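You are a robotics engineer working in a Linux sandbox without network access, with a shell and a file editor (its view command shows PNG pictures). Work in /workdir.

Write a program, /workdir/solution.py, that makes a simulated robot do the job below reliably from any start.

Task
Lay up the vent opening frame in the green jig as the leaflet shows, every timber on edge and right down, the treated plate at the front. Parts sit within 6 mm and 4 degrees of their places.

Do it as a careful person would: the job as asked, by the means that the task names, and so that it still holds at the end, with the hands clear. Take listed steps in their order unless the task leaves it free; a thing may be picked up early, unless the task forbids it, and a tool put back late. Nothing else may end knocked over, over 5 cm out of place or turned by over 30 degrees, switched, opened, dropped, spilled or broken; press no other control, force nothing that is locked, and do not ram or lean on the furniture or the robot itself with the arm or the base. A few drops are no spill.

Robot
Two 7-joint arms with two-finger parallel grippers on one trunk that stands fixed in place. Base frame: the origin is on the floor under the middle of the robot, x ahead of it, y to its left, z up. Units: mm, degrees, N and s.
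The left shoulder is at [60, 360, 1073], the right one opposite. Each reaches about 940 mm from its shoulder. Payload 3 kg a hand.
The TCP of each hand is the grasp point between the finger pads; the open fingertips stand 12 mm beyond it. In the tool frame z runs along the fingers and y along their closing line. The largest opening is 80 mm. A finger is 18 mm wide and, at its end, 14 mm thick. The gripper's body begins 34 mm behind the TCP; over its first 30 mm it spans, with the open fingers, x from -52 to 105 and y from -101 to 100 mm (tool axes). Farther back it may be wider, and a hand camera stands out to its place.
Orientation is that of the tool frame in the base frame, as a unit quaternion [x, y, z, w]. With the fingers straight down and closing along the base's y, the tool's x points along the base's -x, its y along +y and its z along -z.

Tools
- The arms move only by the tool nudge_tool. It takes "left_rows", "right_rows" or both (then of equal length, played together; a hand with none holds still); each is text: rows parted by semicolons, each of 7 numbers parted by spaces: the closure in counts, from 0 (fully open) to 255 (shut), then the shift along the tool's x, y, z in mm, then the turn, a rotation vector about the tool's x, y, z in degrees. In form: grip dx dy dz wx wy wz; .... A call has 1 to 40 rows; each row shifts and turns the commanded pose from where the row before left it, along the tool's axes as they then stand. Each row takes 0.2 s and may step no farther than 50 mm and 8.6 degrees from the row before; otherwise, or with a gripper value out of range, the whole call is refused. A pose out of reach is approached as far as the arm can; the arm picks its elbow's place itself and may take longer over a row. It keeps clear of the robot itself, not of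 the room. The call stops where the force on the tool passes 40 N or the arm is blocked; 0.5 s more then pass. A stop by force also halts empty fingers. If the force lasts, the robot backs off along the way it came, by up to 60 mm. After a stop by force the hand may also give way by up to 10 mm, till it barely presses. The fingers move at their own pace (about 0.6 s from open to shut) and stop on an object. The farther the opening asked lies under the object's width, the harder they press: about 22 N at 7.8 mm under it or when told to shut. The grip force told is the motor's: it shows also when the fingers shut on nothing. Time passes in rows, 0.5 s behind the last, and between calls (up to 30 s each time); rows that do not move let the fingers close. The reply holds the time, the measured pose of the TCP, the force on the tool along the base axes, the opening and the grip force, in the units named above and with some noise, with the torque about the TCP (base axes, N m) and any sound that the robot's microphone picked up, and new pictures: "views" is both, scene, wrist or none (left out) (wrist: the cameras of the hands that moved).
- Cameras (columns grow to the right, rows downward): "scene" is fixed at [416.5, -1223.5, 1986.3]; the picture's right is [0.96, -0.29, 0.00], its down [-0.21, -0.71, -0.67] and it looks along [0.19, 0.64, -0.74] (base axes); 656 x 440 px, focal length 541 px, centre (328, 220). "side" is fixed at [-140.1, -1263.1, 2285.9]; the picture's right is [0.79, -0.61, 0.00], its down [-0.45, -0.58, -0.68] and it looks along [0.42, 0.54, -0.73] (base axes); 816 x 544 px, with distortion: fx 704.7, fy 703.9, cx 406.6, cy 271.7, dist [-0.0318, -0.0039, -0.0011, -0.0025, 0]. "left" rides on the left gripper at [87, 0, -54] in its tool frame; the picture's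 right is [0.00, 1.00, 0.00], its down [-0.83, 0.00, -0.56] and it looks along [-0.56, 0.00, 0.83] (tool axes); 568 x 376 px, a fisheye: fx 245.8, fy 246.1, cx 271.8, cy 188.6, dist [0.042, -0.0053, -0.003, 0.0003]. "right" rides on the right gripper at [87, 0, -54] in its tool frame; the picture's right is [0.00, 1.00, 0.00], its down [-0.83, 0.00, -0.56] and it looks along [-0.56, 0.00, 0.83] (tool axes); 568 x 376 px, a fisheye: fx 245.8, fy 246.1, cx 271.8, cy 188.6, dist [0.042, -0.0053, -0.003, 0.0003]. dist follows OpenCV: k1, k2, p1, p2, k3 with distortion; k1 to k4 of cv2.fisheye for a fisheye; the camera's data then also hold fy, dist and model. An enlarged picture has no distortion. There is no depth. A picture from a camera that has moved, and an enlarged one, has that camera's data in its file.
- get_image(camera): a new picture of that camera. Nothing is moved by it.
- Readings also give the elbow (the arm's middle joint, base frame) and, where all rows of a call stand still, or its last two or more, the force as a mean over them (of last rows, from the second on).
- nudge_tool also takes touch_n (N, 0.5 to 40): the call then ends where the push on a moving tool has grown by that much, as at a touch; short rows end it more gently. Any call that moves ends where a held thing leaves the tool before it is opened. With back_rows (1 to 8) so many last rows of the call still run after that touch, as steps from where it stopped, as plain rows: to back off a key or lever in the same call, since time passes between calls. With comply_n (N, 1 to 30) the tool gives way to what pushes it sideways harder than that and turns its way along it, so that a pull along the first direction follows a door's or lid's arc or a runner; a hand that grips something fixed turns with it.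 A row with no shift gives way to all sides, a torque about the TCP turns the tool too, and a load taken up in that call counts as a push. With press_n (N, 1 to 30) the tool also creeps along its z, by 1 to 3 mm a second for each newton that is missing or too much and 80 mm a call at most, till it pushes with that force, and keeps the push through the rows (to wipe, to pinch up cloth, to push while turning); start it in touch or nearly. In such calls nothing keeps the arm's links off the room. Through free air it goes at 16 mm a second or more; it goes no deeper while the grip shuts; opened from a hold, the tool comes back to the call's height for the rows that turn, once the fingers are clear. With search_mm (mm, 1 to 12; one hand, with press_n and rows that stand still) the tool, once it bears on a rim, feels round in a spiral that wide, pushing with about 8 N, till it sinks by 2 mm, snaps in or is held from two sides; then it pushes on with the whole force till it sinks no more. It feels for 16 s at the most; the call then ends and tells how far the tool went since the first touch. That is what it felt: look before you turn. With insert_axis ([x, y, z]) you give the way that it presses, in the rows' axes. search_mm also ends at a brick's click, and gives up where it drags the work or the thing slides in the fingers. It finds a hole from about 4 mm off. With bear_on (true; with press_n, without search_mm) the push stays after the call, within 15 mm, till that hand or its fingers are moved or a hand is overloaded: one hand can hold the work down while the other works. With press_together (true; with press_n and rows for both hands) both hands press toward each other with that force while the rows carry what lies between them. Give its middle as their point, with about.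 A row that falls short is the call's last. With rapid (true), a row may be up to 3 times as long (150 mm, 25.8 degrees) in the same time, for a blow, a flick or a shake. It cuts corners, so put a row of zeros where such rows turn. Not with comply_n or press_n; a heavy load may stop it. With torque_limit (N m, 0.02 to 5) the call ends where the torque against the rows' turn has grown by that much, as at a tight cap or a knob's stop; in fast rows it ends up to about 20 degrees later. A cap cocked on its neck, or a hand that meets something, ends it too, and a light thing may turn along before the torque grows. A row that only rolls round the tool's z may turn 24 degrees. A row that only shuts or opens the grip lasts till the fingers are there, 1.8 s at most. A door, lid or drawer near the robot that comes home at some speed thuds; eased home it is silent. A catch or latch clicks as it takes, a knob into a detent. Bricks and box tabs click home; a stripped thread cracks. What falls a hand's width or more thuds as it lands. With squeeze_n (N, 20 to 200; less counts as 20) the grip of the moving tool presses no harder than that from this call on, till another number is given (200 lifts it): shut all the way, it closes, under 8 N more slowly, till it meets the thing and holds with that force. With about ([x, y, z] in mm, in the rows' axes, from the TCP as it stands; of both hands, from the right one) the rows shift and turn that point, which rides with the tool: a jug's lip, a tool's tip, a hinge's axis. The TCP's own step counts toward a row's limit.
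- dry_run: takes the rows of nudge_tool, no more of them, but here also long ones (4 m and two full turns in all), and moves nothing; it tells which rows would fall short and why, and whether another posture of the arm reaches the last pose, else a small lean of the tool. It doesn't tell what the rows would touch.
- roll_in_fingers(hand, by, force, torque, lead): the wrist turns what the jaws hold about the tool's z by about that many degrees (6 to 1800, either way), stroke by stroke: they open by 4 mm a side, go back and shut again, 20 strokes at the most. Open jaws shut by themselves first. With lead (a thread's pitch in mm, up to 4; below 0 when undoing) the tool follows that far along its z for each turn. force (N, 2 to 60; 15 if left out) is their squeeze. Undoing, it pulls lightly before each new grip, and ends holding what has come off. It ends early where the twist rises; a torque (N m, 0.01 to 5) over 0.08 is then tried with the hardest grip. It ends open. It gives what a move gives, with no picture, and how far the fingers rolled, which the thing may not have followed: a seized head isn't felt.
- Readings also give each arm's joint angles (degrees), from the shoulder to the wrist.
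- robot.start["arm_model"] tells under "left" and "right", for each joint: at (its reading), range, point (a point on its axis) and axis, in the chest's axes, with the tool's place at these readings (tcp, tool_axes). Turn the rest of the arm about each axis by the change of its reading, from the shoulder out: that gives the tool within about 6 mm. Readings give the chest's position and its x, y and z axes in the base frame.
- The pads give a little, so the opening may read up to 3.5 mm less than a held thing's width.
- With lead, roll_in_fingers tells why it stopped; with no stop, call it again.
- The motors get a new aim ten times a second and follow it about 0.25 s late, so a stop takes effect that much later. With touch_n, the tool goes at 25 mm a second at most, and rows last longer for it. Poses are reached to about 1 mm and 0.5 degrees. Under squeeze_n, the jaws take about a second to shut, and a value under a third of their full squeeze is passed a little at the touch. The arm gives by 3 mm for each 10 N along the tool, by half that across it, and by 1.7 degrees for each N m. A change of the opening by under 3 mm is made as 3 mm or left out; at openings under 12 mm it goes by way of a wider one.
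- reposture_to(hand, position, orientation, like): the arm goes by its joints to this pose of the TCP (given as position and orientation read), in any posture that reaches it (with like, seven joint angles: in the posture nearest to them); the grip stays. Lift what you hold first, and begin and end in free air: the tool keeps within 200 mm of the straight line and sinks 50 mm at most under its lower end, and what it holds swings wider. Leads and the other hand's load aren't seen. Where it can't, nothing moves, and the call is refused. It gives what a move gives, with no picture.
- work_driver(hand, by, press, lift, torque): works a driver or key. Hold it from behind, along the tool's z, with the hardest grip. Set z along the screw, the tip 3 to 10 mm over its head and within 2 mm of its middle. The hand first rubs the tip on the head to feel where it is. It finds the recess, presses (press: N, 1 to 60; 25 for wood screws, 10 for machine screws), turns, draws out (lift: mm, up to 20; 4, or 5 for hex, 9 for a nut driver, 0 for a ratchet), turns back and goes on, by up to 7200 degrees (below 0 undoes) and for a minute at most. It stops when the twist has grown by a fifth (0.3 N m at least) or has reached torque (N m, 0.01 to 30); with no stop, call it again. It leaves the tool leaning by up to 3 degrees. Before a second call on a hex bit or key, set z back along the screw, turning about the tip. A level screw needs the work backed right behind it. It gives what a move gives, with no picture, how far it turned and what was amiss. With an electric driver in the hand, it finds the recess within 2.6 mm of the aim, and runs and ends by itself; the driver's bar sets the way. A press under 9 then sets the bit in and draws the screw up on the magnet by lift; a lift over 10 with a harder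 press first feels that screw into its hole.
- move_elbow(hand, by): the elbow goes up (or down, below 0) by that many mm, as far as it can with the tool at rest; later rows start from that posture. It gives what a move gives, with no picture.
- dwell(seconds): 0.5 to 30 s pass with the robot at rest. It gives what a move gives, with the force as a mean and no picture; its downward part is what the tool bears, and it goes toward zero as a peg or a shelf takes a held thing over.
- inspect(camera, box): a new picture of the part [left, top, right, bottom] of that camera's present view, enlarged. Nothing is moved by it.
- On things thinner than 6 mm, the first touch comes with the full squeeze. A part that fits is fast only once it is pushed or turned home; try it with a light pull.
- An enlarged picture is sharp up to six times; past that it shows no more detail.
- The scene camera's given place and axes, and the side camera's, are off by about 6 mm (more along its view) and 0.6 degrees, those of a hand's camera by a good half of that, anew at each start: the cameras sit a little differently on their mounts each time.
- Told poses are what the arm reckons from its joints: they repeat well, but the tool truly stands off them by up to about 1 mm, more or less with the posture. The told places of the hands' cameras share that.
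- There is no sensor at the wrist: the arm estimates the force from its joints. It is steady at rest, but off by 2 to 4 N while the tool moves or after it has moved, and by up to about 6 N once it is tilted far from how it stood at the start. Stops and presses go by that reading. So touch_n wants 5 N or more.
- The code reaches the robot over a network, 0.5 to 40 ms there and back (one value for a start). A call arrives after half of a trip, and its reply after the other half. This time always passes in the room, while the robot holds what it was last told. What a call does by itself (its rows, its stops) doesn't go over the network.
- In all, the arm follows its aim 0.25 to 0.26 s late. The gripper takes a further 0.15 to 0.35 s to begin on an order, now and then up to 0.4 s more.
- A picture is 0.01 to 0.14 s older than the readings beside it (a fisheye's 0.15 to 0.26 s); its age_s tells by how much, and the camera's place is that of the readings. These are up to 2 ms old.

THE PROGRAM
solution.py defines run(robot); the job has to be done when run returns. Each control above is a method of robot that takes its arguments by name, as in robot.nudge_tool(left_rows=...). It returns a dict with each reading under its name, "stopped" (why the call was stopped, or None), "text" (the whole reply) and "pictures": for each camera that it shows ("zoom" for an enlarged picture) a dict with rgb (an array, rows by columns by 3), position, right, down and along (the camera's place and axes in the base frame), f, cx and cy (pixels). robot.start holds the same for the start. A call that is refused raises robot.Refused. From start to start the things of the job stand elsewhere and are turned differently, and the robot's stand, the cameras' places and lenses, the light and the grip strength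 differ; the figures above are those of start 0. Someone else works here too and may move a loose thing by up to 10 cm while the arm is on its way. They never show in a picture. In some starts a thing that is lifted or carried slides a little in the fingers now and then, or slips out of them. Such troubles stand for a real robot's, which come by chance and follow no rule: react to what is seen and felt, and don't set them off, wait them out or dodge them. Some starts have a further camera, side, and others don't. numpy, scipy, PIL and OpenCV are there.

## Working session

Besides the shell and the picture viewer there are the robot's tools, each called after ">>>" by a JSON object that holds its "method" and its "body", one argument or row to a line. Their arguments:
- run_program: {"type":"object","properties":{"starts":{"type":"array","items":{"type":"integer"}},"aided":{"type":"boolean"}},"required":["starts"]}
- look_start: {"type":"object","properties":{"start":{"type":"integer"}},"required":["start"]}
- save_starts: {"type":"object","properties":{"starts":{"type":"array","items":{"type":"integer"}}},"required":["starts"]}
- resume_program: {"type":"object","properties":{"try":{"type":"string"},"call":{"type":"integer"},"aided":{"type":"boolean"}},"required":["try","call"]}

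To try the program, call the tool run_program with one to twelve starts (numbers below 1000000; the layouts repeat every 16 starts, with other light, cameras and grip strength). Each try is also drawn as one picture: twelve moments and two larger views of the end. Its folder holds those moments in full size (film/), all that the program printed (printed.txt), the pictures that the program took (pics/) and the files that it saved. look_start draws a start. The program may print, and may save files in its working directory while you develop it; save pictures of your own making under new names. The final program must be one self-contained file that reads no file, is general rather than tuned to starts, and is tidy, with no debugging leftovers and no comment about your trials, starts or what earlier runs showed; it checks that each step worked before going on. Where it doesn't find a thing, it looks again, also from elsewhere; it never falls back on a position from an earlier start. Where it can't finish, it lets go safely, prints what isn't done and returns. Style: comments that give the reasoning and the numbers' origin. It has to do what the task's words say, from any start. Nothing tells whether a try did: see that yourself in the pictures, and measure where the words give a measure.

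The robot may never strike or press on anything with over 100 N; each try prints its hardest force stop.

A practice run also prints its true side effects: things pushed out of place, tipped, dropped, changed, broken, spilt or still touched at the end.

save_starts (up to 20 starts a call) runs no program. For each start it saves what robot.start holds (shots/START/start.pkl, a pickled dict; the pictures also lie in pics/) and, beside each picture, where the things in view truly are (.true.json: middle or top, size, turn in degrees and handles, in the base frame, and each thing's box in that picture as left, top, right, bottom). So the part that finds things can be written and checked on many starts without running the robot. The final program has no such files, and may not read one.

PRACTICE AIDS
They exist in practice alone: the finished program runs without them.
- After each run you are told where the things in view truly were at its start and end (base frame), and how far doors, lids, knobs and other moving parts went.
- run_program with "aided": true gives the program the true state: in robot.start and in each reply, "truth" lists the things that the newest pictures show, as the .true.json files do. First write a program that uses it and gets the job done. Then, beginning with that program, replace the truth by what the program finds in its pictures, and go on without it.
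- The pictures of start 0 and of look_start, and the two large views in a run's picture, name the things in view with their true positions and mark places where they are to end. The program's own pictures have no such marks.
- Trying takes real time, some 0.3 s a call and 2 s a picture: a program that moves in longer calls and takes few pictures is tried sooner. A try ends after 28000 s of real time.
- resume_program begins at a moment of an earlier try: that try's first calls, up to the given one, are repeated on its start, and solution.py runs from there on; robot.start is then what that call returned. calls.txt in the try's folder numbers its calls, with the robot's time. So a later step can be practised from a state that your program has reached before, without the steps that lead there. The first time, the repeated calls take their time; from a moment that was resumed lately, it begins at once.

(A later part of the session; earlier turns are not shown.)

>>> {"method": "run_program", "body": {
  "starts": [500,501,502,503,504,505,506,507,508,509,510,511]
}}

```text
start 500: the program ran to its end; ended at 1200 s after 645 calls; force stops 0; side effects: none; picture: runs/068_start500/film.png
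truly, at the start (base frame, mm): treated sole plate middle [814.0, 255.0, 844.0], turned -2.0 degrees; top plate middle [725.0, -543.0, 844.0], turned 1.0 degrees; king stud middle [608.0, 193.0, 844.0], turned 0.0 degrees; king stud middle [820.0, -484.0, 844.0], turned 0.0 degrees; header piece middle [650.0, 337.0, 844.0], turned 1.0 degrees; header piece middle [703.0, -641.0, 844.0], turned -1.0 degrees; jack stud middle [605.0, 451.0, 844.0], turned 16.0 degrees; jack stud middle [860.0, 409.0, 844.0], turned 2.0 degrees; cripple block middle [829.0, 182.0, 844.0], turned 0.0 degrees; cripple block middle [605.0, -476.0, 844.0], turned 2.0 degrees; cripple block middle [513.0, -476.0, 844.0], turned 12.0 degrees; rough sill middle [697.0, -755.0, 844.0], turned 3.0 degrees
truly, at the end (base frame, mm): treated sole plate middle [548.0, -150.0, 862.0], turned 90.0 degrees; top plate middle [872.0, -149.0, 862.0], turned 90.0 degrees; king stud middle [711.0, 72.0, 862.0], turned 0.0 degrees; king stud middle [711.0, -373.0, 862.0], turned 0.0 degrees; header piece middle [796.0, -149.0, 862.0], turned 90.0 degrees; header piece middle [834.0, -150.0, 862.0], turned 90.0 degrees; jack stud middle [674.0, 34.0, 862.0], turned 0.0 degrees; jack stud middle [674.0, -334.0, 862.0], turned 0.0 degrees; cripple block middle [602.0, -5.0, 862.0], turned 0.0 degrees; cripple block middle [603.0, -149.0, 862.0], turned 0.0 degrees; cripple block middle [602.0, -295.0, 862.0], turned 0.0 degrees; rough sill middle [660.0, -148.0, 862.0], turned 90.0 degrees
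Looking again, as a timber slipped from the fingers
Looking again, as a timber slipped from the fingers
Looking again, as a timber slipped from the fingers
The frame is laid up.

start 501: the program ran to its end; ended at 962 s after 505 calls; force stops 0; side effects: none; picture: runs/068_start501/film.png
truly, at the start (base frame, mm): treated sole plate middle [768.0, 262.0, 844.0], turned -1.0 degrees; top plate middle [734.0, -561.0, 844.0], turned -3.0 degrees; king stud middle [634.0, 177.0, 844.0], turned 6.0 degrees; king stud middle [829.0, -491.0, 844.0], turned -1.0 degrees; header piece middle [687.0, 349.0, 844.0], turned -1.0 degrees; header piece middle [717.0, -626.0, 844.0], turned 0.0 degrees; jack stud middle [600.0, 447.0, 844.0], turned -4.0 degrees; jack stud middle [932.0, 429.0, 844.0], turned -4.0 degrees; cripple block middle [843.0, 194.0, 844.0], turned -2.0 degrees; cripple block middle [624.0, -466.0, 844.0], turned -8.0 degrees; cripple block middle [517.0, -496.0, 844.0], turned 1.0 degrees; rough sill middle [649.0, -697.0, 844.0], turned -3.0 degrees
truly, at the end (base frame, mm): treated sole plate middle [548.0, -150.0, 862.0], turned -90.0 degrees; top plate middle [871.0, -149.0, 862.0], turned 90.0 degrees; king stud middle [710.0, 72.0, 862.0], turned 0.0 degrees; king stud middle [710.0, -372.0, 862.0], turned 0.0 degrees; header piece middle [795.0, -149.0, 862.0], turned 90.0 degrees; header piece middle [833.0, -150.0, 862.0], turned 90.0 degrees; jack stud middle [672.0, 33.0, 862.0], turned 0.0 degrees; jack stud middle [673.0, -334.0, 862.0], turned 0.0 degrees; cripple block middle [602.0, -151.0, 862.0], turned 0.0 degrees; cripple block middle [603.0, -296.0, 862.0], turned 0.0 degrees; cripple block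 middle [602.0, -6.0, 862.0], turned 0.0 degrees; rough sill middle [659.0, -149.0, 862.0], turned 90.0 degrees
The frame is laid up.

start 502: the program ran to its end; ended at 977 s after 522 calls; force stops 0; side effects: none; picture: runs/068_start502/film.png
truly, at the start (base frame, mm): treated sole plate middle [790.0, 253.0, 844.0], turned 2.0 degrees; top plate middle [769.0, -552.0, 844.0], turned 3.0 degrees; king stud middle [602.0, 187.0, 844.0], turned -1.0 degrees; king stud middle [821.0, -481.0, 844.0], turned 1.0 degrees; header piece middle [736.0, 337.0, 844.0], turned 0.0 degrees; header piece middle [678.0, -638.0, 844.0], turned -3.0 degrees; jack stud middle [566.0, 408.0, 844.0], turned -4.0 degrees; jack stud middle [790.0, 400.0, 844.0], turned 2.0 degrees; cripple block middle [917.0, 164.0, 844.0], turned 4.0 degrees; cripple block middle [596.0, -460.0, 844.0], turned -1.0 degrees; cripple block middle [505.0, -477.0, 844.0], turned 1.0 degrees; rough sill middle [749.0, -742.0, 844.0], turned -2.0 degrees
truly, at the end (base frame, mm): treated sole plate middle [548.0, -151.0, 862.0], turned -90.0 degrees; top plate middle [872.0, -149.0, 862.0], turned 90.0 degrees; king stud middle [711.0, 73.0, 862.0], turned 0.0 degrees; king stud middle [711.0, -372.0, 862.0], turned 0.0 degrees; header piece middle [796.0, -149.0, 862.0], turned 90.0 degrees; header piece middle [834.0, -148.0, 862.0], turned 90.0 degrees; jack stud middle [671.0, -332.0, 862.0], turned 0.0 degrees; jack stud middle [671.0, 35.0, 862.0], turned 0.0 degrees; cripple block middle [603.0, -6.0, 862.0], turned 1.0 degrees; cripple block middle [602.0, -293.0, 862.0], turned 0.0 degrees; cripple block middle [603.0, -149.0, 862.0], turned 0.0 degrees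; rough sill middle [659.0, -149.0, 862.0], turned 90.0 degrees
The frame is laid up.

start 503: the program ran to its end; ended at 954 s after 507 calls; force stops 0; side effects: none; picture: runs/068_start503/film.png
truly, at the start (base frame, mm): treated sole plate middle [698.0, 257.0, 844.0], turned 0.0 degrees; top plate middle [751.0, -553.0, 844.0], turned 1.0 degrees; king stud middle [604.0, 180.0, 844.0], turned -1.0 degrees; king stud middle [838.0, -483.0, 844.0], turned -1.0 degrees; header piece middle [697.0, 322.0, 844.0], turned 3.0 degrees; header piece middle [767.0, -638.0, 844.0], turned 0.0 degrees; jack stud middle [549.0, 446.0, 844.0], turned 13.0 degrees; jack stud middle [819.0, 451.0, 844.0], turned 26.0 degrees; cripple block middle [836.0, 189.0, 844.0], turned 1.0 degrees; cripple block middle [614.0, -475.0, 844.0], turned -10.0 degrees; cripple block middle [490.0, -478.0, 844.0], turned -16.0 degrees; rough sill middle [716.0, -728.0, 844.0], turned 8.0 degrees
truly, at the end (base frame, mm): treated sole plate middle [548.0, -149.0, 862.0], turned -90.0 degrees; top plate middle [873.0, -149.0, 862.0], turned 90.0 degrees; king stud middle [711.0, 73.0, 862.0], turned 0.0 degrees; king stud middle [710.0, -372.0, 862.0], turned 0.0 degrees; header piece middle [796.0, -150.0, 862.0], turned 90.0 degrees; header piece middle [835.0, -150.0, 862.0], turned 90.0 degrees; jack stud middle [671.0, 34.0, 862.0], turned 0.0 degrees; jack stud middle [672.0, -333.0, 862.0], turned 0.0 degrees; cripple block middle [602.0, -6.0, 862.0], turned 0.0 degrees; cripple block middle [603.0, -294.0, 862.0], turned 0.0 degrees; cripple block middle [602.0, -150.0, 862.0], turned 0.0 degrees; rough sill middle [659.0, -150.0, 862.0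], turned 90.0 degrees
The frame is laid up.

start 504: the program ran to its end; ended at 973 s after 509 calls; force stops 0; side effects: none; picture: runs/068_start504/film.png
truly, at the start (base frame, mm): treated sole plate middle [756.0, 260.0, 844.0], turned 0.0 degrees; top plate middle [796.0, -566.0, 844.0], turned 0.0 degrees; king stud middle [621.0, 191.0, 844.0], turned 1.0 degrees; king stud middle [819.0, -484.0, 844.0], turned 4.0 degrees; header piece middle [677.0, 351.0, 844.0], turned 2.0 degrees; header piece middle [751.0, -647.0, 844.0], turned -3.0 degrees; jack stud middle [615.0, 456.0, 844.0], turned 4.0 degrees; jack stud middle [923.0, 438.0, 844.0], turned 15.0 degrees; cripple block middle [840.0, 180.0, 844.0], turned -1.0 degrees; cripple block middle [619.0, -483.0, 844.0], turned 4.0 degrees; cripple block middle [486.0, -521.0, 844.0], turned -23.0 degrees; rough sill middle [683.0, -758.0, 844.0], turned -1.0 degrees
truly, at the end (base frame, mm): treated sole plate middle [548.0, -151.0, 862.0], turned -90.0 degrees; top plate middle [872.0, -150.0, 862.0], turned -90.0 degrees; king stud middle [710.0, 72.0, 862.0], turned 0.0 degrees; king stud middle [711.0, -372.0, 862.0], turned 0.0 degrees; header piece middle [796.0, -151.0, 862.0], turned 90.0 degrees; header piece middle [834.0, -149.0, 862.0], turned 90.0 degrees; jack stud middle [672.0, 34.0, 862.0], turned 0.0 degrees; jack stud middle [671.0, -333.0, 862.0], turned 0.0 degrees; cripple block middle [603.0, -149.0, 862.0], turned 0.0 degrees; cripple block middle [602.0, -294.0, 862.0], turned 0.0 degrees; cripple block middle [602.0, -5.0, 862.0], turned 0.0 degrees; rough sill middle [659.0, -150.0, 862.0], turned 90.0 degrees
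The frame is laid up.

start 505: the program ran to its end; ended at 1053 s after 565 calls; force stops 0; side effects: none; picture: runs/068_start505/film.png
truly, at the start (base frame, mm): treated sole plate middle [778.0, 270.0, 844.0], turned 3.0 degrees; top plate middle [684.0, -545.0, 844.0], turned -1.0 degrees; king stud middle [588.0, 170.0, 844.0], turned 2.0 degrees; king stud middle [835.0, -479.0, 844.0], turned 1.0 degrees; header piece middle [690.0, 342.0, 844.0], turned 2.0 degrees; header piece middle [711.0, -641.0, 844.0], turned 0.0 degrees; jack stud middle [564.0, 446.0, 844.0], turned -24.0 degrees; jack stud middle [783.0, 457.0, 844.0], turned -27.0 degrees; cripple block middle [818.0, 184.0, 844.0], turned 9.0 degrees; cripple block middle [620.0, -479.0, 844.0], turned -8.0 degrees; cripple block middle [488.0, -471.0, 844.0], turned -18.0 degrees; rough sill middle [654.0, -743.0, 844.0], turned 1.0 degrees
truly, at the end (base frame, mm): treated sole plate middle [548.0, -150.0, 862.0], turned -90.0 degrees; top plate middle [873.0, -150.0, 862.0], turned 90.0 degrees; king stud middle [711.0, 72.0, 862.0], turned 0.0 degrees; king stud middle [711.0, -373.0, 862.0], turned 0.0 degrees; header piece middle [795.0, -150.0, 862.0], turned 90.0 degrees; header piece middle [834.0, -151.0, 862.0], turned 90.0 degrees; jack stud middle [671.0, 33.0, 862.0], turned 0.0 degrees; jack stud middle [671.0, -334.0, 862.0], turned 0.0 degrees; cripple block middle [602.0, -6.0, 862.0], turned 0.0 degrees; cripple block middle [602.0, -295.0, 862.0], turned 0.0 degrees; cripple block middle [602.0, -150.0, 862.0], turned 0.0 degrees; rough sill middle [659.0, -150.0, 862.0], turned 90.0 degrees
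Looking again, as a timber slipped from the fingers
Looking again, as a timber slipped from the fingers
The frame is laid up.

start 506: the program ran to its end; ended at 1109 s after 603 calls; force stops 0; side effects: none; picture: runs/068_start506/film.png
truly, at the start (base frame, mm): treated sole plate middle [732.0, 265.0, 844.0], turned -1.0 degrees; top plate middle [785.0, -557.0, 844.0], turned -4.0 degrees; king stud middle [631.0, 188.0, 844.0], turned -1.0 degrees; king stud middle [837.0, -472.0, 844.0], turned 0.0 degrees; header piece middle [690.0, 335.0, 844.0], turned -1.0 degrees; header piece middle [700.0, -650.0, 844.0], turned 0.0 degrees; jack stud middle [546.0, 427.0, 844.0], turned -3.0 degrees; jack stud middle [801.0, 447.0, 844.0], turned -21.0 degrees; cripple block middle [845.0, 188.0, 844.0], turned -6.0 degrees; cripple block middle [635.0, -463.0, 844.0], turned -1.0 degrees; cripple block middle [487.0, -489.0, 844.0], turned 3.0 degrees; rough sill middle [665.0, -742.0, 844.0], turned 7.0 degrees
truly, at the end (base frame, mm): treated sole plate middle [548.0, -150.0, 862.0], turned -90.0 degrees; top plate middle [872.0, -151.0, 862.0], turned -90.0 degrees; king stud middle [711.0, 73.0, 862.0], turned 0.0 degrees; king stud middle [711.0, -372.0, 862.0], turned 0.0 degrees; header piece middle [796.0, -150.0, 862.0], turned 90.0 degrees; header piece middle [834.0, -150.0, 862.0], turned 90.0 degrees; jack stud middle [671.0, 33.0, 862.0], turned 0.0 degrees; jack stud middle [671.0, -334.0, 862.0], turned 0.0 degrees; cripple block middle [602.0, -150.0, 862.0], turned 0.0 degrees; cripple block middle [602.0, -295.0, 862.0], turned 0.0 degrees; cripple block middle [602.0, -6.0, 862.0], turned 0.0 degrees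; rough sill middle [659.0, -150.0, 862.0], turned 90.0 degrees
Looking again, as a timber slipped from the fingers
Looking again, as a timber slipped from the fingers
The frame is laid up.

start 507: the program ran to its end; ended at 941 s after 510 calls; force stops 0; side effects: none; picture: runs/068_start507/film.png
truly, at the start (base frame, mm): treated sole plate middle [694.0, 262.0, 844.0], turned -2.0 degrees; top plate middle [775.0, -552.0, 844.0], turned 2.0 degrees; king stud middle [635.0, 190.0, 844.0], turned 0.0 degrees; king stud middle [823.0, -470.0, 844.0], turned -1.0 degrees; header piece middle [652.0, 335.0, 844.0], turned 0.0 degrees; header piece middle [822.0, -637.0, 844.0], turned 3.0 degrees; jack stud middle [608.0, 409.0, 844.0], turned -3.0 degrees; jack stud middle [844.0, 455.0, 844.0], turned 9.0 degrees; cripple block middle [847.0, 171.0, 844.0], turned -13.0 degrees; cripple block middle [593.0, -463.0, 844.0], turned 1.0 degrees; cripple block middle [482.0, -466.0, 844.0], turned 0.0 degrees; rough sill middle [685.0, -742.0, 844.0], turned 9.0 degrees
truly, at the end (base frame, mm): treated sole plate middle [548.0, -149.0, 862.0], turned -90.0 degrees; top plate middle [872.0, -150.0, 862.0], turned 90.0 degrees; king stud middle [711.0, 73.0, 862.0], turned 0.0 degrees; king stud middle [711.0, -372.0, 862.0], turned 0.0 degrees; header piece middle [795.0, -150.0, 862.0], turned 90.0 degrees; header piece middle [834.0, -148.0, 862.0], turned 90.0 degrees; jack stud middle [671.0, 35.0, 862.0], turned 0.0 degrees; jack stud middle [670.0, -334.0, 862.0], turned 0.0 degrees; cripple block middle [603.0, -151.0, 862.0], turned 0.0 degrees; cripple block middle [603.0, -295.0, 862.0], turned 0.0 degrees; cripple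 block middle [602.0, -5.0, 862.0], turned 0.0 degrees; rough sill middle [659.0, -148.0, 862.0], turned 90.0 degrees
The frame is laid up.

start 508: the program ran to its end; ended at 1120 s after 604 calls; force stops 0; side effects: none; picture: runs/068_start508/film.png
truly, at the start (base frame, mm): treated sole plate middle [751.0, 264.0, 844.0], turned -2.0 degrees; top plate middle [745.0, -565.0, 844.0], turned -3.0 degrees; king stud middle [647.0, 185.0, 844.0], turned 7.0 degrees; king stud middle [818.0, -465.0, 844.0], turned 0.0 degrees; header piece middle [789.0, 334.0, 844.0], turned 0.0 degrees; header piece middle [698.0, -653.0, 844.0], turned 0.0 degrees; jack stud middle [560.0, 426.0, 844.0], turned -13.0 degrees; jack stud middle [919.0, 440.0, 844.0], turned -18.0 degrees; cripple block middle [850.0, 187.0, 844.0], turned -14.0 degrees; cripple block middle [612.0, -469.0, 844.0], turned -1.0 degrees; cripple block middle [486.0, -488.0, 844.0], turned -6.0 degrees; rough sill middle [747.0, -711.0, 844.0], turned 1.0 degrees
truly, at the end (base frame, mm): treated sole plate middle [548.0, -150.0, 862.0], turned -90.0 degrees; top plate middle [872.0, -150.0, 862.0], turned 90.0 degrees; king stud middle [711.0, 71.0, 862.0], turned 0.0 degrees; king stud middle [711.0, -372.0, 862.0], turned 0.0 degrees; header piece middle [796.0, -151.0, 862.0], turned 90.0 degrees; header piece middle [834.0, -150.0, 862.0], turned 90.0 degrees; jack stud middle [674.0, 33.0, 862.0], turned 0.0 degrees; jack stud middle [674.0, -333.0, 862.0], turned 0.0 degrees; cripple block middle [603.0, -150.0, 862.0], turned 0.0 degrees; cripple block middle [602.0, -6.0, 862.0], turned 0.0 degrees; cripple block middle [602.0, -294.0, 862.0], turned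 0.0 degrees; rough sill middle [659.0, -149.0, 862.0], turned 90.0 degrees
Looking again, as a timber slipped from the fingers
Looking again, as a timber slipped from the fingers
Looking again, as a timber slipped from the fingers
The frame is laid up.

start 509: the program ran to its end; ended at 1200 s after 658 calls; force stops 0; side effects: none; picture: runs/068_start509/film.png
truly, at the start (base frame, mm): treated sole plate middle [704.0, 265.0, 844.0], turned 0.0 degrees; top plate middle [731.0, -539.0, 844.0], turned 0.0 degrees; king stud middle [651.0, 187.0, 844.0], turned -4.0 degrees; king stud middle [849.0, -461.0, 844.0], turned 0.0 degrees; header piece middle [733.0, 334.0, 844.0], turned -3.0 degrees; header piece middle [763.0, -601.0, 844.0], turned -2.0 degrees; jack stud middle [611.0, 461.0, 844.0], turned 16.0 degrees; jack stud middle [879.0, 433.0, 844.0], turned 20.0 degrees; cripple block middle [913.0, 172.0, 844.0], turned -6.0 degrees; cripple block middle [629.0, -461.0, 844.0], turned 0.0 degrees; cripple block middle [523.0, -479.0, 844.0], turned 11.0 degrees; rough sill middle [624.0, -741.0, 844.0], turned 13.0 degrees
truly, at the end (base frame, mm): treated sole plate middle [548.0, -151.0, 862.0], turned -90.0 degrees; top plate middle [872.0, -151.0, 862.0], turned -90.0 degrees; king stud middle [710.0, 72.0, 862.0], turned 0.0 degrees; king stud middle [710.0, -373.0, 862.0], turned 0.0 degrees; header piece middle [795.0, -149.0, 862.0], turned 90.0 degrees; header piece middle [834.0, -150.0, 862.0], turned 90.0 degrees; jack stud middle [673.0, -334.0, 862.0], turned 0.0 degrees; jack stud middle [672.0, 33.0, 862.0], turned 0.0 degrees; cripple block middle [602.0, -6.0, 862.0], turned 0.0 degrees;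 cripple block middle [603.0, -295.0, 862.0], turned 0.0 degrees; cripple block middle [603.0, -151.0, 862.0], turned 0.0 degrees; rough sill middle [658.0, -150.0, 862.0], turned 90.0 degrees
Looking again, as a timber slipped from the fingers
Looking again, as a timber slipped from the fingers
The frame is laid up.

start 510: the program ran to its end; ended at 947 s after 507 calls; force stops 0; side effects: none; picture: runs/068_start510/film.png
truly, at the start (base frame, mm): treated sole plate middle [699.0, 250.0, 844.0], turned 1.0 degrees; top plate middle [840.0, -547.0, 844.0], turned 1.0 degrees; king stud middle [600.0, 189.0, 844.0], turned -1.0 degrees; king stud middle [830.0, -472.0, 844.0], turned 1.0 degrees; header piece middle [644.0, 350.0, 844.0], turned 0.0 degrees; header piece middle [813.0, -627.0, 844.0], turned 6.0 degrees; jack stud middle [602.0, 417.0, 844.0], turned -2.0 degrees; jack stud middle [878.0, 444.0, 844.0], turned -7.0 degrees; cripple block middle [873.0, 189.0, 844.0], turned 5.0 degrees; cripple block middle [615.0, -483.0, 844.0], turned 7.0 degrees; cripple block middle [509.0, -543.0, 844.0], turned -9.0 degrees; rough sill middle [706.0, -735.0, 844.0], turned 5.0 degrees
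truly, at the end (base frame, mm): treated sole plate middle [549.0, -150.0, 862.0], turned -90.0 degrees; top plate middle [872.0, -149.0, 862.0], turned 90.0 degrees; king stud middle [711.0, 73.0, 862.0], turned 0.0 degrees; king stud middle [711.0, -372.0, 862.0], turned 0.0 degrees; header piece middle [796.0, -149.0, 862.0], turned 90.0 degrees; header piece middle [834.0, -149.0, 862.0], turned 90.0 degrees; jack stud middle [674.0, 35.0, 862.0], turned 0.0 degrees; jack stud middle [671.0, -334.0, 862.0], turned 0.0 degrees; cripple block middle [603.0, -150.0, 862.0], turned -1.0 degrees; cripple block middle [603.0, -294.0, 862.0], turned 0.0 degrees; cripple block middle [603.0, -4.0, 862.0], turned 0.0 degrees; rough sill middle [659.0, -151.0, 862.0], turned 90.0 degrees
The frame is laid up.

start 511: the program ran to its end; ended at 955 s after 509 calls; force stops 0; side effects: none; picture: runs/068_start511/film.png
truly, at the start (base frame, mm): treated sole plate middle [770.0, 258.0, 844.0], turned 4.0 degrees; top plate middle [775.0, -551.0, 844.0], turned 2.0 degrees; king stud middle [640.0, 178.0, 844.0], turned -1.0 degrees; king stud middle [826.0, -473.0, 844.0], turned -1.0 degrees; header piece middle [699.0, 347.0, 844.0], turned 2.0 degrees; header piece middle [768.0, -644.0, 844.0], turned 2.0 degrees; jack stud middle [560.0, 448.0, 844.0], turned -18.0 degrees; jack stud middle [857.0, 454.0, 844.0], turned 28.0 degrees; cripple block middle [873.0, 173.0, 844.0], turned 1.0 degrees; cripple block middle [609.0, -481.0, 844.0], turned -9.0 degrees; cripple block middle [480.0, -497.0, 844.0], turned -2.0 degrees; rough sill middle [768.0, -729.0, 844.0], turned -8.0 degrees
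truly, at the end (base frame, mm): treated sole plate middle [549.0, -150.0, 862.0], turned -90.0 degrees; top plate middle [872.0, -149.0, 862.0], turned 90.0 degrees; king stud middle [710.0, 73.0, 862.0], turned 0.0 degrees; king stud middle [711.0, -372.0, 862.0], turned 0.0 degrees; header piece middle [796.0, -149.0, 862.0], turned 90.0 degrees; header piece middle [834.0, -150.0, 862.0], turned 90.0 degrees; jack stud middle [672.0, 35.0, 862.0], turned 0.0 degrees; jack stud middle [671.0, -334.0, 862.0], turned 0.0 degrees; cripple block middle [603.0, -150.0, 862.0], turned 0.0 degrees; cripple block middle [603.0, -295.0, 862.0], turned 0.0 degrees; cripple block middle [603.0, -4.0, 862.0], turned 0.0 degrees; rough sill middle [659.0, -150.0, 862.0], turned 90.0 degrees
The frame is laid up.
```

View /workdir/runs/068_start508/film.png

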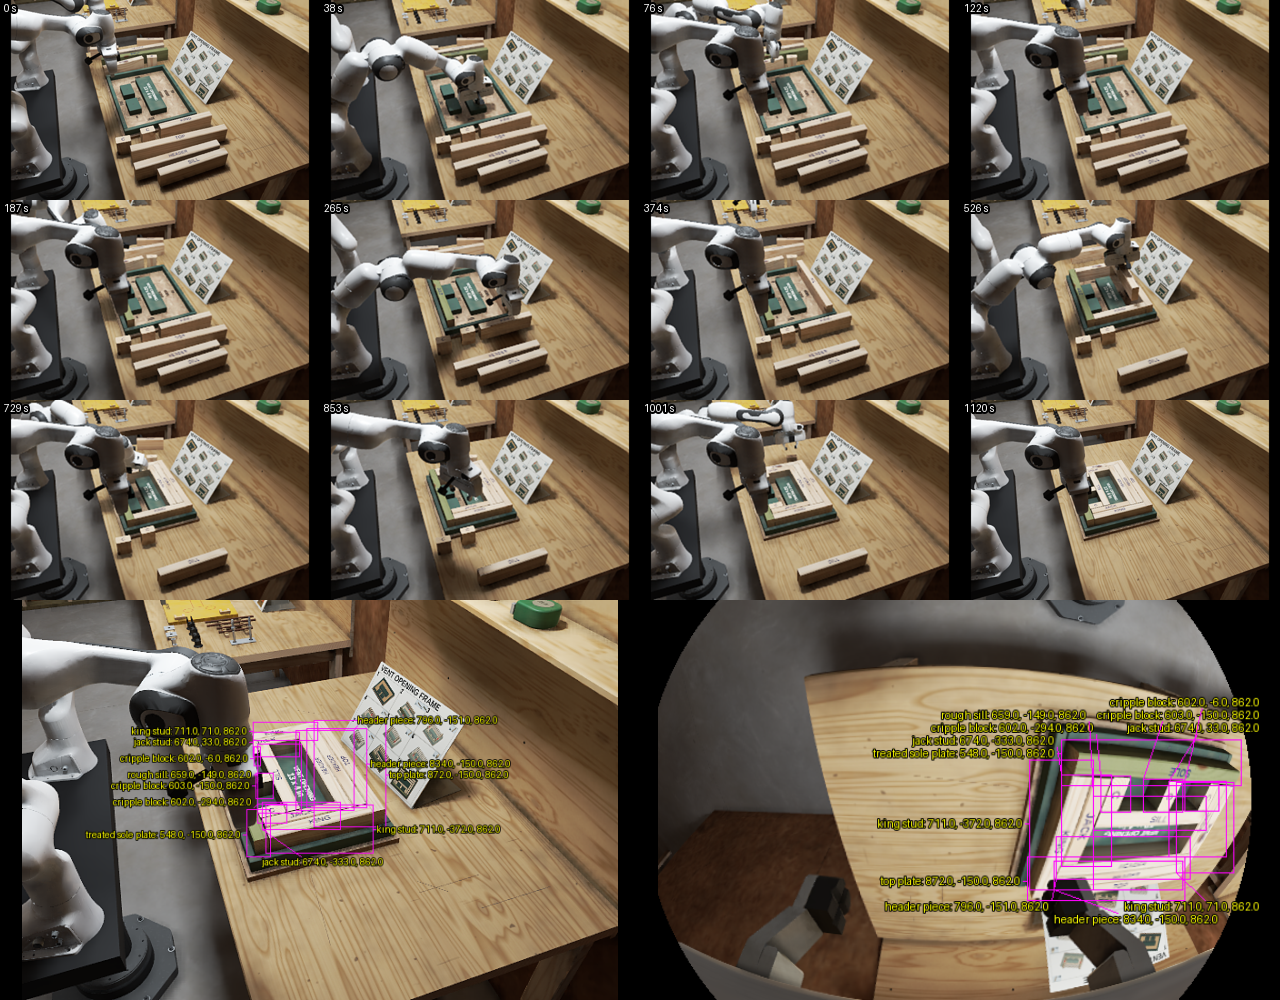

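```bash
cd /workdir; cmp solution.py tmp/solution_068.py && echo same
```

```text
same
```

>>> {"method": "run_program", "body": {
  "starts": [512,513,514,515,516,517,518,519,520,521,522,523]
}}

```text
start 512: the program ran to its end; ended at 947 s after 507 calls; force stops 0; side effects: none; picture: runs/069_start512/film.png
truly, at the start (base frame, mm): treated sole plate middle [708.0, 263.0, 844.0], turned -3.0 degrees; top plate middle [742.0, -558.0, 844.0], turned -3.0 degrees; king stud middle [598.0, 178.0, 844.0], turned 6.0 degrees; king stud middle [819.0, -467.0, 844.0], turned 2.0 degrees; header piece middle [763.0, 344.0, 844.0], turned 3.0 degrees; header piece middle [740.0, -649.0, 844.0], turned 1.0 degrees; jack stud middle [610.0, 456.0, 844.0], turned -19.0 degrees; jack stud middle [834.0, 454.0, 844.0], turned 11.0 degrees; cripple block middle [798.0, 178.0, 844.0], turned 1.0 degrees; cripple block middle [599.0, -474.0, 844.0], turned -1.0 degrees; cripple block middle [508.0, -478.0, 844.0], turned 17.0 degrees; rough sill middle [778.0, -730.0, 844.0], turned -4.0 degrees
truly, at the end (base frame, mm): treated sole plate middle [548.0, -149.0, 862.0], turned -90.0 degrees; top plate middle [873.0, -149.0, 862.0], turned 90.0 degrees; king stud middle [710.0, 73.0, 862.0], turned 0.0 degrees; king stud middle [711.0, -372.0, 862.0], turned 0.0 degrees; header piece middle [796.0, -151.0, 862.0], turned 90.0 degrees; header piece middle [834.0, -150.0, 862.0], turned 90.0 degrees; jack stud middle [672.0, 35.0, 862.0], turned 0.0 degrees; jack stud middle [671.0, -333.0, 862.0], turned 0.0 degrees; cripple block middle [602.0, -5.0, 862.0], turned 0.0 degrees; cripple block middle [603.0, -150.0, 862.0], turned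 0.0 degrees; cripple block middle [602.0, -295.0, 862.0], turned 0.0 degrees; rough sill middle [659.0, -148.0, 862.0], turned 90.0 degrees
The frame is laid up.

start 513: the program ran to its end; ended at 942 s after 506 calls; force stops 0; side effects: none; picture: runs/069_start513/film.png
truly, at the start (base frame, mm): treated sole plate middle [705.0, 259.0, 844.0], turned 4.0 degrees; top plate middle [785.0, -572.0, 844.0], turned 1.0 degrees; king stud middle [632.0, 174.0, 844.0], turned 0.0 degrees; king stud middle [817.0, -485.0, 844.0], turned 1.0 degrees; header piece middle [694.0, 356.0, 844.0], turned 0.0 degrees; header piece middle [665.0, -646.0, 844.0], turned 1.0 degrees; jack stud middle [574.0, 449.0, 844.0], turned 3.0 degrees; jack stud middle [816.0, 428.0, 844.0], turned 3.0 degrees; cripple block middle [828.0, 172.0, 844.0], turned 4.0 degrees; cripple block middle [613.0, -476.0, 844.0], turned -4.0 degrees; cripple block middle [482.0, -486.0, 844.0], turned -4.0 degrees; rough sill middle [775.0, -754.0, 844.0], turned 11.0 degrees
truly, at the end (base frame, mm): treated sole plate middle [548.0, -150.0, 862.0], turned -90.0 degrees; top plate middle [872.0, -149.0, 862.0], turned 90.0 degrees; king stud middle [711.0, 73.0, 862.0], turned 0.0 degrees; king stud middle [712.0, -372.0, 862.0], turned 0.0 degrees; header piece middle [796.0, -150.0, 862.0], turned 90.0 degrees; header piece middle [834.0, -149.0, 862.0], turned 90.0 degrees; jack stud middle [671.0, -333.0, 862.0], turned 0.0 degrees; jack stud middle [671.0, 34.0, 862.0], turned 0.0 degrees; cripple block middle [603.0, -6.0, 862.0], turned 0.0 degrees; cripple block middle [603.0, -294.0, 862.0], turned 0.0 degrees; cripple block middle [603.0, -150.0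, 862.0], turned 0.0 degrees; rough sill middle [659.0, -150.0, 862.0], turned 90.0 degrees
The frame is laid up.

start 514: the program ran to its end; ended at 1087 s after 581 calls; force stops 0; side effects: none; picture: runs/069_start514/film.png
truly, at the start (base frame, mm): treated sole plate middle [714.0, 256.0, 844.0], turned 2.0 degrees; top plate middle [780.0, -575.0, 844.0], turned 1.0 degrees; king stud middle [611.0, 177.0, 844.0], turned 3.0 degrees; king stud middle [813.0, -479.0, 844.0], turned 9.0 degrees; header piece middle [782.0, 331.0, 844.0], turned 1.0 degrees; header piece middle [710.0, -652.0, 844.0], turned 1.0 degrees; jack stud middle [599.0, 449.0, 844.0], turned 23.0 degrees; jack stud middle [860.0, 439.0, 844.0], turned -14.0 degrees; cripple block middle [916.0, 190.0, 844.0], turned -1.0 degrees; cripple block middle [592.0, -484.0, 844.0], turned -2.0 degrees; cripple block middle [485.0, -455.0, 844.0], turned -8.0 degrees; rough sill middle [735.0, -746.0, 844.0], turned 6.0 degrees
truly, at the end (base frame, mm): treated sole plate middle [549.0, -151.0, 862.0], turned -90.0 degrees; top plate middle [873.0, -149.0, 862.0], turned 90.0 degrees; king stud middle [711.0, 73.0, 862.0], turned 0.0 degrees; king stud middle [711.0, -373.0, 862.0], turned 0.0 degrees; header piece middle [797.0, -148.0, 862.0], turned 90.0 degrees; header piece middle [835.0, -148.0, 862.0], turned 90.0 degrees; jack stud middle [675.0, 34.0, 862.0], turned 0.0 degrees; jack stud middle [671.0, -335.0, 862.0], turned 0.0 degrees; cripple block middle [603.0, -5.0, 862.0], turned 0.0 degrees; cripple block middle [603.0, -150.0, 862.0], turned 0.0 degrees; cripple block middle [603.0, -294.0, 862.0], turned 0.0 degrees; rough sill middle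 [659.0, -150.0, 862.0], turned 90.0 degrees
Looking again, as a timber isn't where it was
Looking again, as a timber isn't where it was
The frame is laid up.

start 515: the program ran to its end; ended at 950 s after 508 calls; force stops 0; side effects: none; picture: runs/069_start515/film.png
truly, at the start (base frame, mm): treated sole plate middle [742.0, 255.0, 844.0], turned 2.0 degrees; top plate middle [807.0, -550.0, 844.0], turned 2.0 degrees; king stud middle [617.0, 169.0, 844.0], turned 3.0 degrees; king stud middle [845.0, -464.0, 844.0], turned 3.0 degrees; header piece middle [711.0, 345.0, 844.0], turned 2.0 degrees; header piece middle [769.0, -628.0, 844.0], turned 0.0 degrees; jack stud middle [565.0, 454.0, 844.0], turned 6.0 degrees; jack stud middle [846.0, 451.0, 844.0], turned 15.0 degrees; cripple block middle [866.0, 185.0, 844.0], turned 1.0 degrees; cripple block middle [600.0, -484.0, 844.0], turned 5.0 degrees; cripple block middle [511.0, -533.0, 844.0], turned 3.0 degrees; rough sill middle [636.0, -754.0, 844.0], turned 11.0 degrees
truly, at the end (base frame, mm): treated sole plate middle [548.0, -150.0, 862.0], turned -90.0 degrees; top plate middle [873.0, -150.0, 862.0], turned 90.0 degrees; king stud middle [711.0, 73.0, 862.0], turned 0.0 degrees; king stud middle [712.0, -372.0, 862.0], turned 0.0 degrees; header piece middle [796.0, -149.0, 862.0], turned 90.0 degrees; header piece middle [834.0, -150.0, 862.0], turned 90.0 degrees; jack stud middle [672.0, 34.0, 862.0], turned 0.0 degrees; jack stud middle [672.0, -334.0, 862.0], turned 0.0 degrees; cripple block middle [603.0, -150.0, 862.0], turned 0.0 degrees; cripple block middle [602.0, -295.0, 862.0], turned 0.0 degrees; cripple block middle [602.0, -4.0, 862.0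], turned 0.0 degrees; rough sill middle [659.0, -150.0, 862.0], turned 90.0 degrees
The frame is laid up.

start 516: the program ran to its end; ended at 1152 s after 613 calls; force stops 0; side effects: none; picture: runs/069_start516/film.png
truly, at the start (base frame, mm): treated sole plate middle [814.0, 255.0, 844.0], turned -2.0 degrees; top plate middle [725.0, -543.0, 844.0], turned 1.0 degrees; king stud middle [608.0, 193.0, 844.0], turned 0.0 degrees; king stud middle [820.0, -484.0, 844.0], turned 0.0 degrees; header piece middle [650.0, 337.0, 844.0], turned 1.0 degrees; header piece middle [703.0, -641.0, 844.0], turned -1.0 degrees; jack stud middle [605.0, 451.0, 844.0], turned 16.0 degrees; jack stud middle [860.0, 409.0, 844.0], turned 2.0 degrees; cripple block middle [829.0, 182.0, 844.0], turned 0.0 degrees; cripple block middle [605.0, -476.0, 844.0], turned 2.0 degrees; cripple block middle [513.0, -476.0, 844.0], turned 12.0 degrees; rough sill middle [697.0, -755.0, 844.0], turned 3.0 degrees
truly, at the end (base frame, mm): treated sole plate middle [548.0, -150.0, 862.0], turned -90.0 degrees; top plate middle [872.0, -149.0, 862.0], turned 90.0 degrees; king stud middle [711.0, 73.0, 862.0], turned 0.0 degrees; king stud middle [711.0, -372.0, 862.0], turned 0.0 degrees; header piece middle [795.0, -150.0, 862.0], turned -90.0 degrees; header piece middle [834.0, -151.0, 862.0], turned 90.0 degrees; jack stud middle [673.0, -334.0, 862.0], turned 0.0 degrees; jack stud middle [672.0, 34.0, 862.0], turned 0.0 degrees; cripple block middle [602.0, -5.0, 862.0], turned 1.0 degrees; cripple block middle [602.0, -151.0, 862.0], turned 0.0 degrees; cripple block middle [602.0, -293.0, 862.0], turned 0.0 degrees; rough sill middle [659.0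, -150.0, 862.0], turned 90.0 degrees
Looking again, as a timber slipped from the fingers
Looking again, as a timber slipped from the fingers
The frame is laid up.

start 517: the program ran to its end; ended at 1279 s after 694 calls; force stops 0; side effects: none; picture: runs/069_start517/film.png
truly, at the start (base frame, mm): treated sole plate middle [768.0, 262.0, 844.0], turned 0.0 degrees; top plate middle [734.0, -561.0, 844.0], turned -3.0 degrees; king stud middle [634.0, 177.0, 844.0], turned 6.0 degrees; king stud middle [830.0, -491.0, 844.0], turned -1.0 degrees; header piece middle [687.0, 350.0, 844.0], turned -1.0 degrees; header piece middle [717.0, -626.0, 844.0], turned 0.0 degrees; jack stud middle [600.0, 448.0, 844.0], turned -4.0 degrees; jack stud middle [932.0, 429.0, 844.0], turned -4.0 degrees; cripple block middle [843.0, 195.0, 844.0], turned -2.0 degrees; cripple block middle [625.0, -466.0, 844.0], turned -8.0 degrees; cripple block middle [518.0, -495.0, 844.0], turned 1.0 degrees; rough sill middle [649.0, -697.0, 844.0], turned -3.0 degrees
truly, at the end (base frame, mm): treated sole plate middle [548.0, -149.0, 862.0], turned -90.0 degrees; top plate middle [872.0, -149.0, 862.0], turned 90.0 degrees; king stud middle [710.0, 72.0, 862.0], turned 0.0 degrees; king stud middle [711.0, -373.0, 862.0], turned 0.0 degrees; header piece middle [795.0, -151.0, 862.0], turned 90.0 degrees; header piece middle [834.0, -150.0, 862.0], turned 90.0 degrees; jack stud middle [672.0, -334.0, 863.0], turned 0.0 degrees; jack stud middle [673.0, 33.0, 862.0], turned 0.0 degrees; cripple block middle [603.0, -149.0, 862.0], turned 0.0 degrees; cripple block middle [603.0, -294.0, 862.0], turned 0.0 degrees; cripple block middle [602.0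, -5.0, 862.0], turned 0.0 degrees; rough sill middle [659.0, -150.0, 862.0], turned 90.0 degrees
Looking again, as a timber slipped from the fingers
Looking again, as a timber isn't where it was
Looking again, as a timber slipped from the fingers
The frame is laid up.

start 518: the program ran to its end; ended at 970 s after 522 calls; force stops 0; side effects: none; picture: runs/069_start518/film.png
truly, at the start (base frame, mm): treated sole plate middle [790.0, 253.0, 844.0], turned 2.0 degrees; top plate middle [769.0, -552.0, 844.0], turned 3.0 degrees; king stud middle [602.0, 187.0, 844.0], turned -1.0 degrees; king stud middle [821.0, -481.0, 844.0], turned 1.0 degrees; header piece middle [736.0, 337.0, 844.0], turned 0.0 degrees; header piece middle [678.0, -638.0, 844.0], turned -3.0 degrees; jack stud middle [566.0, 408.0, 844.0], turned -4.0 degrees; jack stud middle [790.0, 400.0, 844.0], turned 2.0 degrees; cripple block middle [917.0, 164.0, 844.0], turned 4.0 degrees; cripple block middle [596.0, -460.0, 844.0], turned -1.0 degrees; cripple block middle [505.0, -477.0, 844.0], turned 1.0 degrees; rough sill middle [749.0, -742.0, 844.0], turned -2.0 degrees
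truly, at the end (base frame, mm): treated sole plate middle [548.0, -150.0, 862.0], turned -90.0 degrees; top plate middle [873.0, -149.0, 862.0], turned 90.0 degrees; king stud middle [711.0, 73.0, 862.0], turned 0.0 degrees; king stud middle [711.0, -372.0, 862.0], turned 0.0 degrees; header piece middle [796.0, -150.0, 862.0], turned 90.0 degrees; header piece middle [834.0, -149.0, 862.0], turned 90.0 degrees; jack stud middle [671.0, -334.0, 862.0], turned 0.0 degrees; jack stud middle [672.0, 35.0, 862.0], turned 0.0 degrees; cripple block middle [602.0, -4.0, 862.0], turned 0.0 degrees; cripple block middle [602.0, -295.0, 862.0], turned 0.0 degrees; cripple block middle [604.0, -150.0, 862.0], turned 0.0 degrees; rough sill middle [659.0, -147.0, 862.0], turned 90.0 degrees
The frame is laid up.

start 519: the program ran to its end; ended at 1093 s after 602 calls; force stops 0; side effects: none; picture: runs/069_start519/film.png
truly, at the start (base frame, mm): treated sole plate middle [698.0, 257.0, 844.0], turned 0.0 degrees; top plate middle [751.0, -553.0, 844.0], turned 1.0 degrees; king stud middle [604.0, 180.0, 844.0], turned -1.0 degrees; king stud middle [838.0, -483.0, 844.0], turned -1.0 degrees; header piece middle [697.0, 322.0, 844.0], turned 3.0 degrees; header piece middle [767.0, -638.0, 844.0], turned 0.0 degrees; jack stud middle [549.0, 446.0, 844.0], turned 13.0 degrees; jack stud middle [819.0, 451.0, 844.0], turned 26.0 degrees; cripple block middle [836.0, 189.0, 844.0], turned 1.0 degrees; cripple block middle [614.0, -475.0, 844.0], turned -10.0 degrees; cripple block middle [490.0, -478.0, 844.0], turned -16.0 degrees; rough sill middle [716.0, -728.0, 844.0], turned 8.0 degrees
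truly, at the end (base frame, mm): treated sole plate middle [548.0, -149.0, 862.0], turned -90.0 degrees; top plate middle [872.0, -150.0, 862.0], turned -90.0 degrees; king stud middle [711.0, 72.0, 862.0], turned 0.0 degrees; king stud middle [711.0, -372.0, 862.0], turned 0.0 degrees; header piece middle [795.0, -149.0, 862.0], turned 90.0 degrees; header piece middle [834.0, -151.0, 862.0], turned 90.0 degrees; jack stud middle [672.0, -334.0, 862.0], turned 0.0 degrees; jack stud middle [673.0, 34.0, 862.0], turned 0.0 degrees; cripple block middle [602.0, -4.0, 862.0], turned 0.0 degrees; cripple block middle [603.0, -295.0, 862.0], turned 0.0 degrees; cripple block middle [602.0, -150.0, 862.0], turned 0.0 degrees; rough sill middle [659.0, -151.0, 862.0], turned 90.0 degrees
Looking again, as a timber slipped from the fingers
Looking again, as a timber slipped from the fingers
The frame is laid up.

start 520: the program ran to its end; ended at 1017 s after 534 calls; force stops 0; side effects: none; picture: runs/069_start520/film.png
truly, at the start (base frame, mm): treated sole plate middle [756.0, 260.0, 844.0], turned 0.0 degrees; top plate middle [796.0, -566.0, 844.0], turned 0.0 degrees; king stud middle [621.0, 191.0, 844.0], turned 1.0 degrees; king stud middle [819.0, -483.0, 844.0], turned 4.0 degrees; header piece middle [677.0, 351.0, 844.0], turned 2.0 degrees; header piece middle [751.0, -647.0, 844.0], turned -3.0 degrees; jack stud middle [615.0, 456.0, 844.0], turned 5.0 degrees; jack stud middle [923.0, 438.0, 844.0], turned 15.0 degrees; cripple block middle [840.0, 181.0, 844.0], turned -1.0 degrees; cripple block middle [619.0, -483.0, 844.0], turned 4.0 degrees; cripple block middle [487.0, -521.0, 844.0], turned -23.0 degrees;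 rough sill middle [684.0, -758.0, 844.0], turned -1.0 degrees
truly, at the end (base frame, mm): treated sole plate middle [548.0, -151.0, 862.0], turned -90.0 degrees; top plate middle [873.0, -151.0, 862.0], turned -90.0 degrees; king stud middle [710.0, 73.0, 862.0], turned 0.0 degrees; king stud middle [712.0, -372.0, 862.0], turned 0.0 degrees; header piece middle [796.0, -150.0, 862.0], turned 90.0 degrees; header piece middle [835.0, -151.0, 862.0], turned 90.0 degrees; jack stud middle [670.0, 34.0, 862.0], turned 0.0 degrees; jack stud middle [672.0, -334.0, 862.0], turned 0.0 degrees; cripple block middle [604.0, -150.0, 862.0], turned 0.0 degrees; cripple block middle [603.0, -295.0, 862.0], turned -1.0 degrees; cripple block middle [602.0, -6.0, 862.0], turned 0.0 degrees; rough sill middle [659.0, -149.0, 862.0], turned 90.0 degrees
Looking again, as a timber doesn't sit as it should
The frame is laid up.

start 521: the program ran to its end; ended at 1010 s after 538 calls; force stops 0; side effects: none; picture: runs/069_start521/film.png
truly, at the start (base frame, mm): treated sole plate middle [778.0, 270.0, 844.0], turned 3.0 degrees; top plate middle [684.0, -545.0, 844.0], turned -1.0 degrees; king stud middle [588.0, 170.0, 844.0], turned 2.0 degrees; king stud middle [835.0, -479.0, 844.0], turned 1.0 degrees; header piece middle [690.0, 342.0, 844.0], turned 2.0 degrees; header piece middle [711.0, -641.0, 844.0], turned 0.0 degrees; jack stud middle [564.0, 446.0, 844.0], turned -24.0 degrees; jack stud middle [783.0, 457.0, 844.0], turned -27.0 degrees; cripple block middle [818.0, 184.0, 844.0], turned 9.0 degrees; cripple block middle [620.0, -479.0, 844.0], turned -8.0 degrees; cripple block middle [488.0, -471.0, 844.0], turned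 -18.0 degrees; rough sill middle [654.0, -743.0, 844.0], turned 1.0 degrees
truly, at the end (base frame, mm): treated sole plate middle [548.0, -151.0, 862.0], turned -90.0 degrees; top plate middle [872.0, -150.0, 862.0], turned 90.0 degrees; king stud middle [710.0, 72.0, 862.0], turned 0.0 degrees; king stud middle [711.0, -372.0, 862.0], turned 0.0 degrees; header piece middle [796.0, -150.0, 862.0], turned 90.0 degrees; header piece middle [834.0, -150.0, 862.0], turned 90.0 degrees; jack stud middle [672.0, 34.0, 862.0], turned 0.0 degrees; jack stud middle [670.0, -333.0, 862.0], turned 0.0 degrees; cripple block middle [602.0, -5.0, 862.0], turned 0.0 degrees; cripple block middle [602.0, -294.0, 862.0], turned 0.0 degrees; cripple block middle [602.0, -150.0, 862.0], turned 0.0 degrees; rough sill middle [659.0, -149.0, 862.0], turned 90.0 degrees
Looking again, as a timber slipped from the fingers
The frame is laid up.

start 522: the program ran to its end; ended at 954 s after 505 calls; force stops 0; side effects: none; picture: runs/069_start522/film.png
truly, at the start (base frame, mm): treated sole plate middle [732.0, 265.0, 844.0], turned -1.0 degrees; top plate middle [785.0, -557.0, 844.0], turned -4.0 degrees; king stud middle [631.0, 188.0, 844.0], turned -1.0 degrees; king stud middle [837.0, -472.0, 844.0], turned 0.0 degrees; header piece middle [690.0, 335.0, 844.0], turned -1.0 degrees; header piece middle [700.0, -650.0, 844.0], turned 0.0 degrees; jack stud middle [546.0, 427.0, 844.0], turned -3.0 degrees; jack stud middle [801.0, 447.0, 844.0], turned -21.0 degrees; cripple block middle [845.0, 188.0, 844.0], turned -6.0 degrees; cripple block middle [635.0, -463.0, 844.0], turned -1.0 degrees; cripple block middle [487.0, -489.0, 844.0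], turned 3.0 degrees; rough sill middle [665.0, -742.0, 844.0], turned 7.0 degrees
truly, at the end (base frame, mm): treated sole plate middle [548.0, -149.0, 862.0], turned -90.0 degrees; top plate middle [872.0, -149.0, 862.0], turned -90.0 degrees; king stud middle [711.0, 73.0, 862.0], turned 0.0 degrees; king stud middle [711.0, -372.0, 862.0], turned 0.0 degrees; header piece middle [796.0, -151.0, 862.0], turned 90.0 degrees; header piece middle [834.0, -150.0, 862.0], turned 90.0 degrees; jack stud middle [674.0, 35.0, 862.0], turned 0.0 degrees; jack stud middle [672.0, -334.0, 862.0], turned 0.0 degrees; cripple block middle [603.0, -149.0, 862.0], turned 0.0 degrees; cripple block middle [603.0, -294.0, 862.0], turned 0.0 degrees; cripple block middle [602.0, -7.0, 862.0], turned 0.0 degrees; rough sill middle [659.0, -149.0, 862.0], turned 90.0 degrees
The frame is laid up.

start 523: the program ran to its end; ended at 953 s after 509 calls; force stops 0; side effects: none; picture: runs/069_start523/film.png
truly, at the start (base frame, mm): treated sole plate middle [694.0, 262.0, 844.0], turned -2.0 degrees; top plate middle [774.0, -552.0, 844.0], turned 2.0 degrees; king stud middle [635.0, 190.0, 844.0], turned 0.0 degrees; king stud middle [823.0, -470.0, 844.0], turned -1.0 degrees; header piece middle [652.0, 335.0, 844.0], turned 0.0 degrees; header piece middle [821.0, -637.0, 844.0], turned 3.0 degrees; jack stud middle [608.0, 408.0, 844.0], turned -3.0 degrees; jack stud middle [844.0, 454.0, 844.0], turned 9.0 degrees; cripple block middle [847.0, 170.0, 844.0], turned -13.0 degrees; cripple block middle [593.0, -463.0, 844.0], turned 1.0 degrees; cripple block middle [482.0, -466.0, 844.0], turned 0.0 degrees; rough sill middle [684.0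, -742.0, 844.0], turned 9.0 degrees
truly, at the end (base frame, mm): treated sole plate middle [548.0, -150.0, 862.0], turned -90.0 degrees; top plate middle [872.0, -149.0, 862.0], turned 90.0 degrees; king stud middle [710.0, 73.0, 862.0], turned 0.0 degrees; king stud middle [710.0, -373.0, 862.0], turned 0.0 degrees; header piece middle [795.0, -149.0, 862.0], turned 90.0 degrees; header piece middle [834.0, -149.0, 862.0], turned 90.0 degrees; jack stud middle [672.0, 34.0, 862.0], turned 0.0 degrees; jack stud middle [671.0, -333.0, 862.0], turned -1.0 degrees; cripple block middle [603.0, -151.0, 862.0], turned 0.0 degrees; cripple block middle [602.0, -294.0, 862.0], turned 0.0 degrees; cripple block middle [602.0, -6.0, 862.0], turned 1.0 degrees; rough sill middle [658.0, -148.0, 862.0], turned 90.0 degrees
The frame is laid up.
```

```bash
cd /workdir; cmp solution.py tmp/solution_068.py && echo same; grep -n -i -E "#.*(trial|tries|earlier run|start [0-9]|debug|todo)" solution.py; grep -n -E "^import|^from|open\(|print\(" solution.py; cat runs/06[89]_start*/printed.txt | sort | uniq -c; grep -l slipped runs/06[89]_start*/printed.txt | wc -l
```

```text
same
8:import collections
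9:import contextlib
10:import functools
11:import itertools
13:import cv2
14:import numpy as np
15:from scipy.spatial.transform import Rotation
2201:                print("Looking again, as", mishap)
2213:        print("Stopped, as", trouble)
2220:        print("Not in place:", ", ".join(slot.kind for slot in job.open_slots()))
2222:        print("The frame is laid up.")
      1 Looking again, as a timber doesn't sit as it should
      3 Looking again, as a timber isn't where it was
     19 Looking again, as a timber slipped from the fingers
     24 The frame is laid up.
9
```

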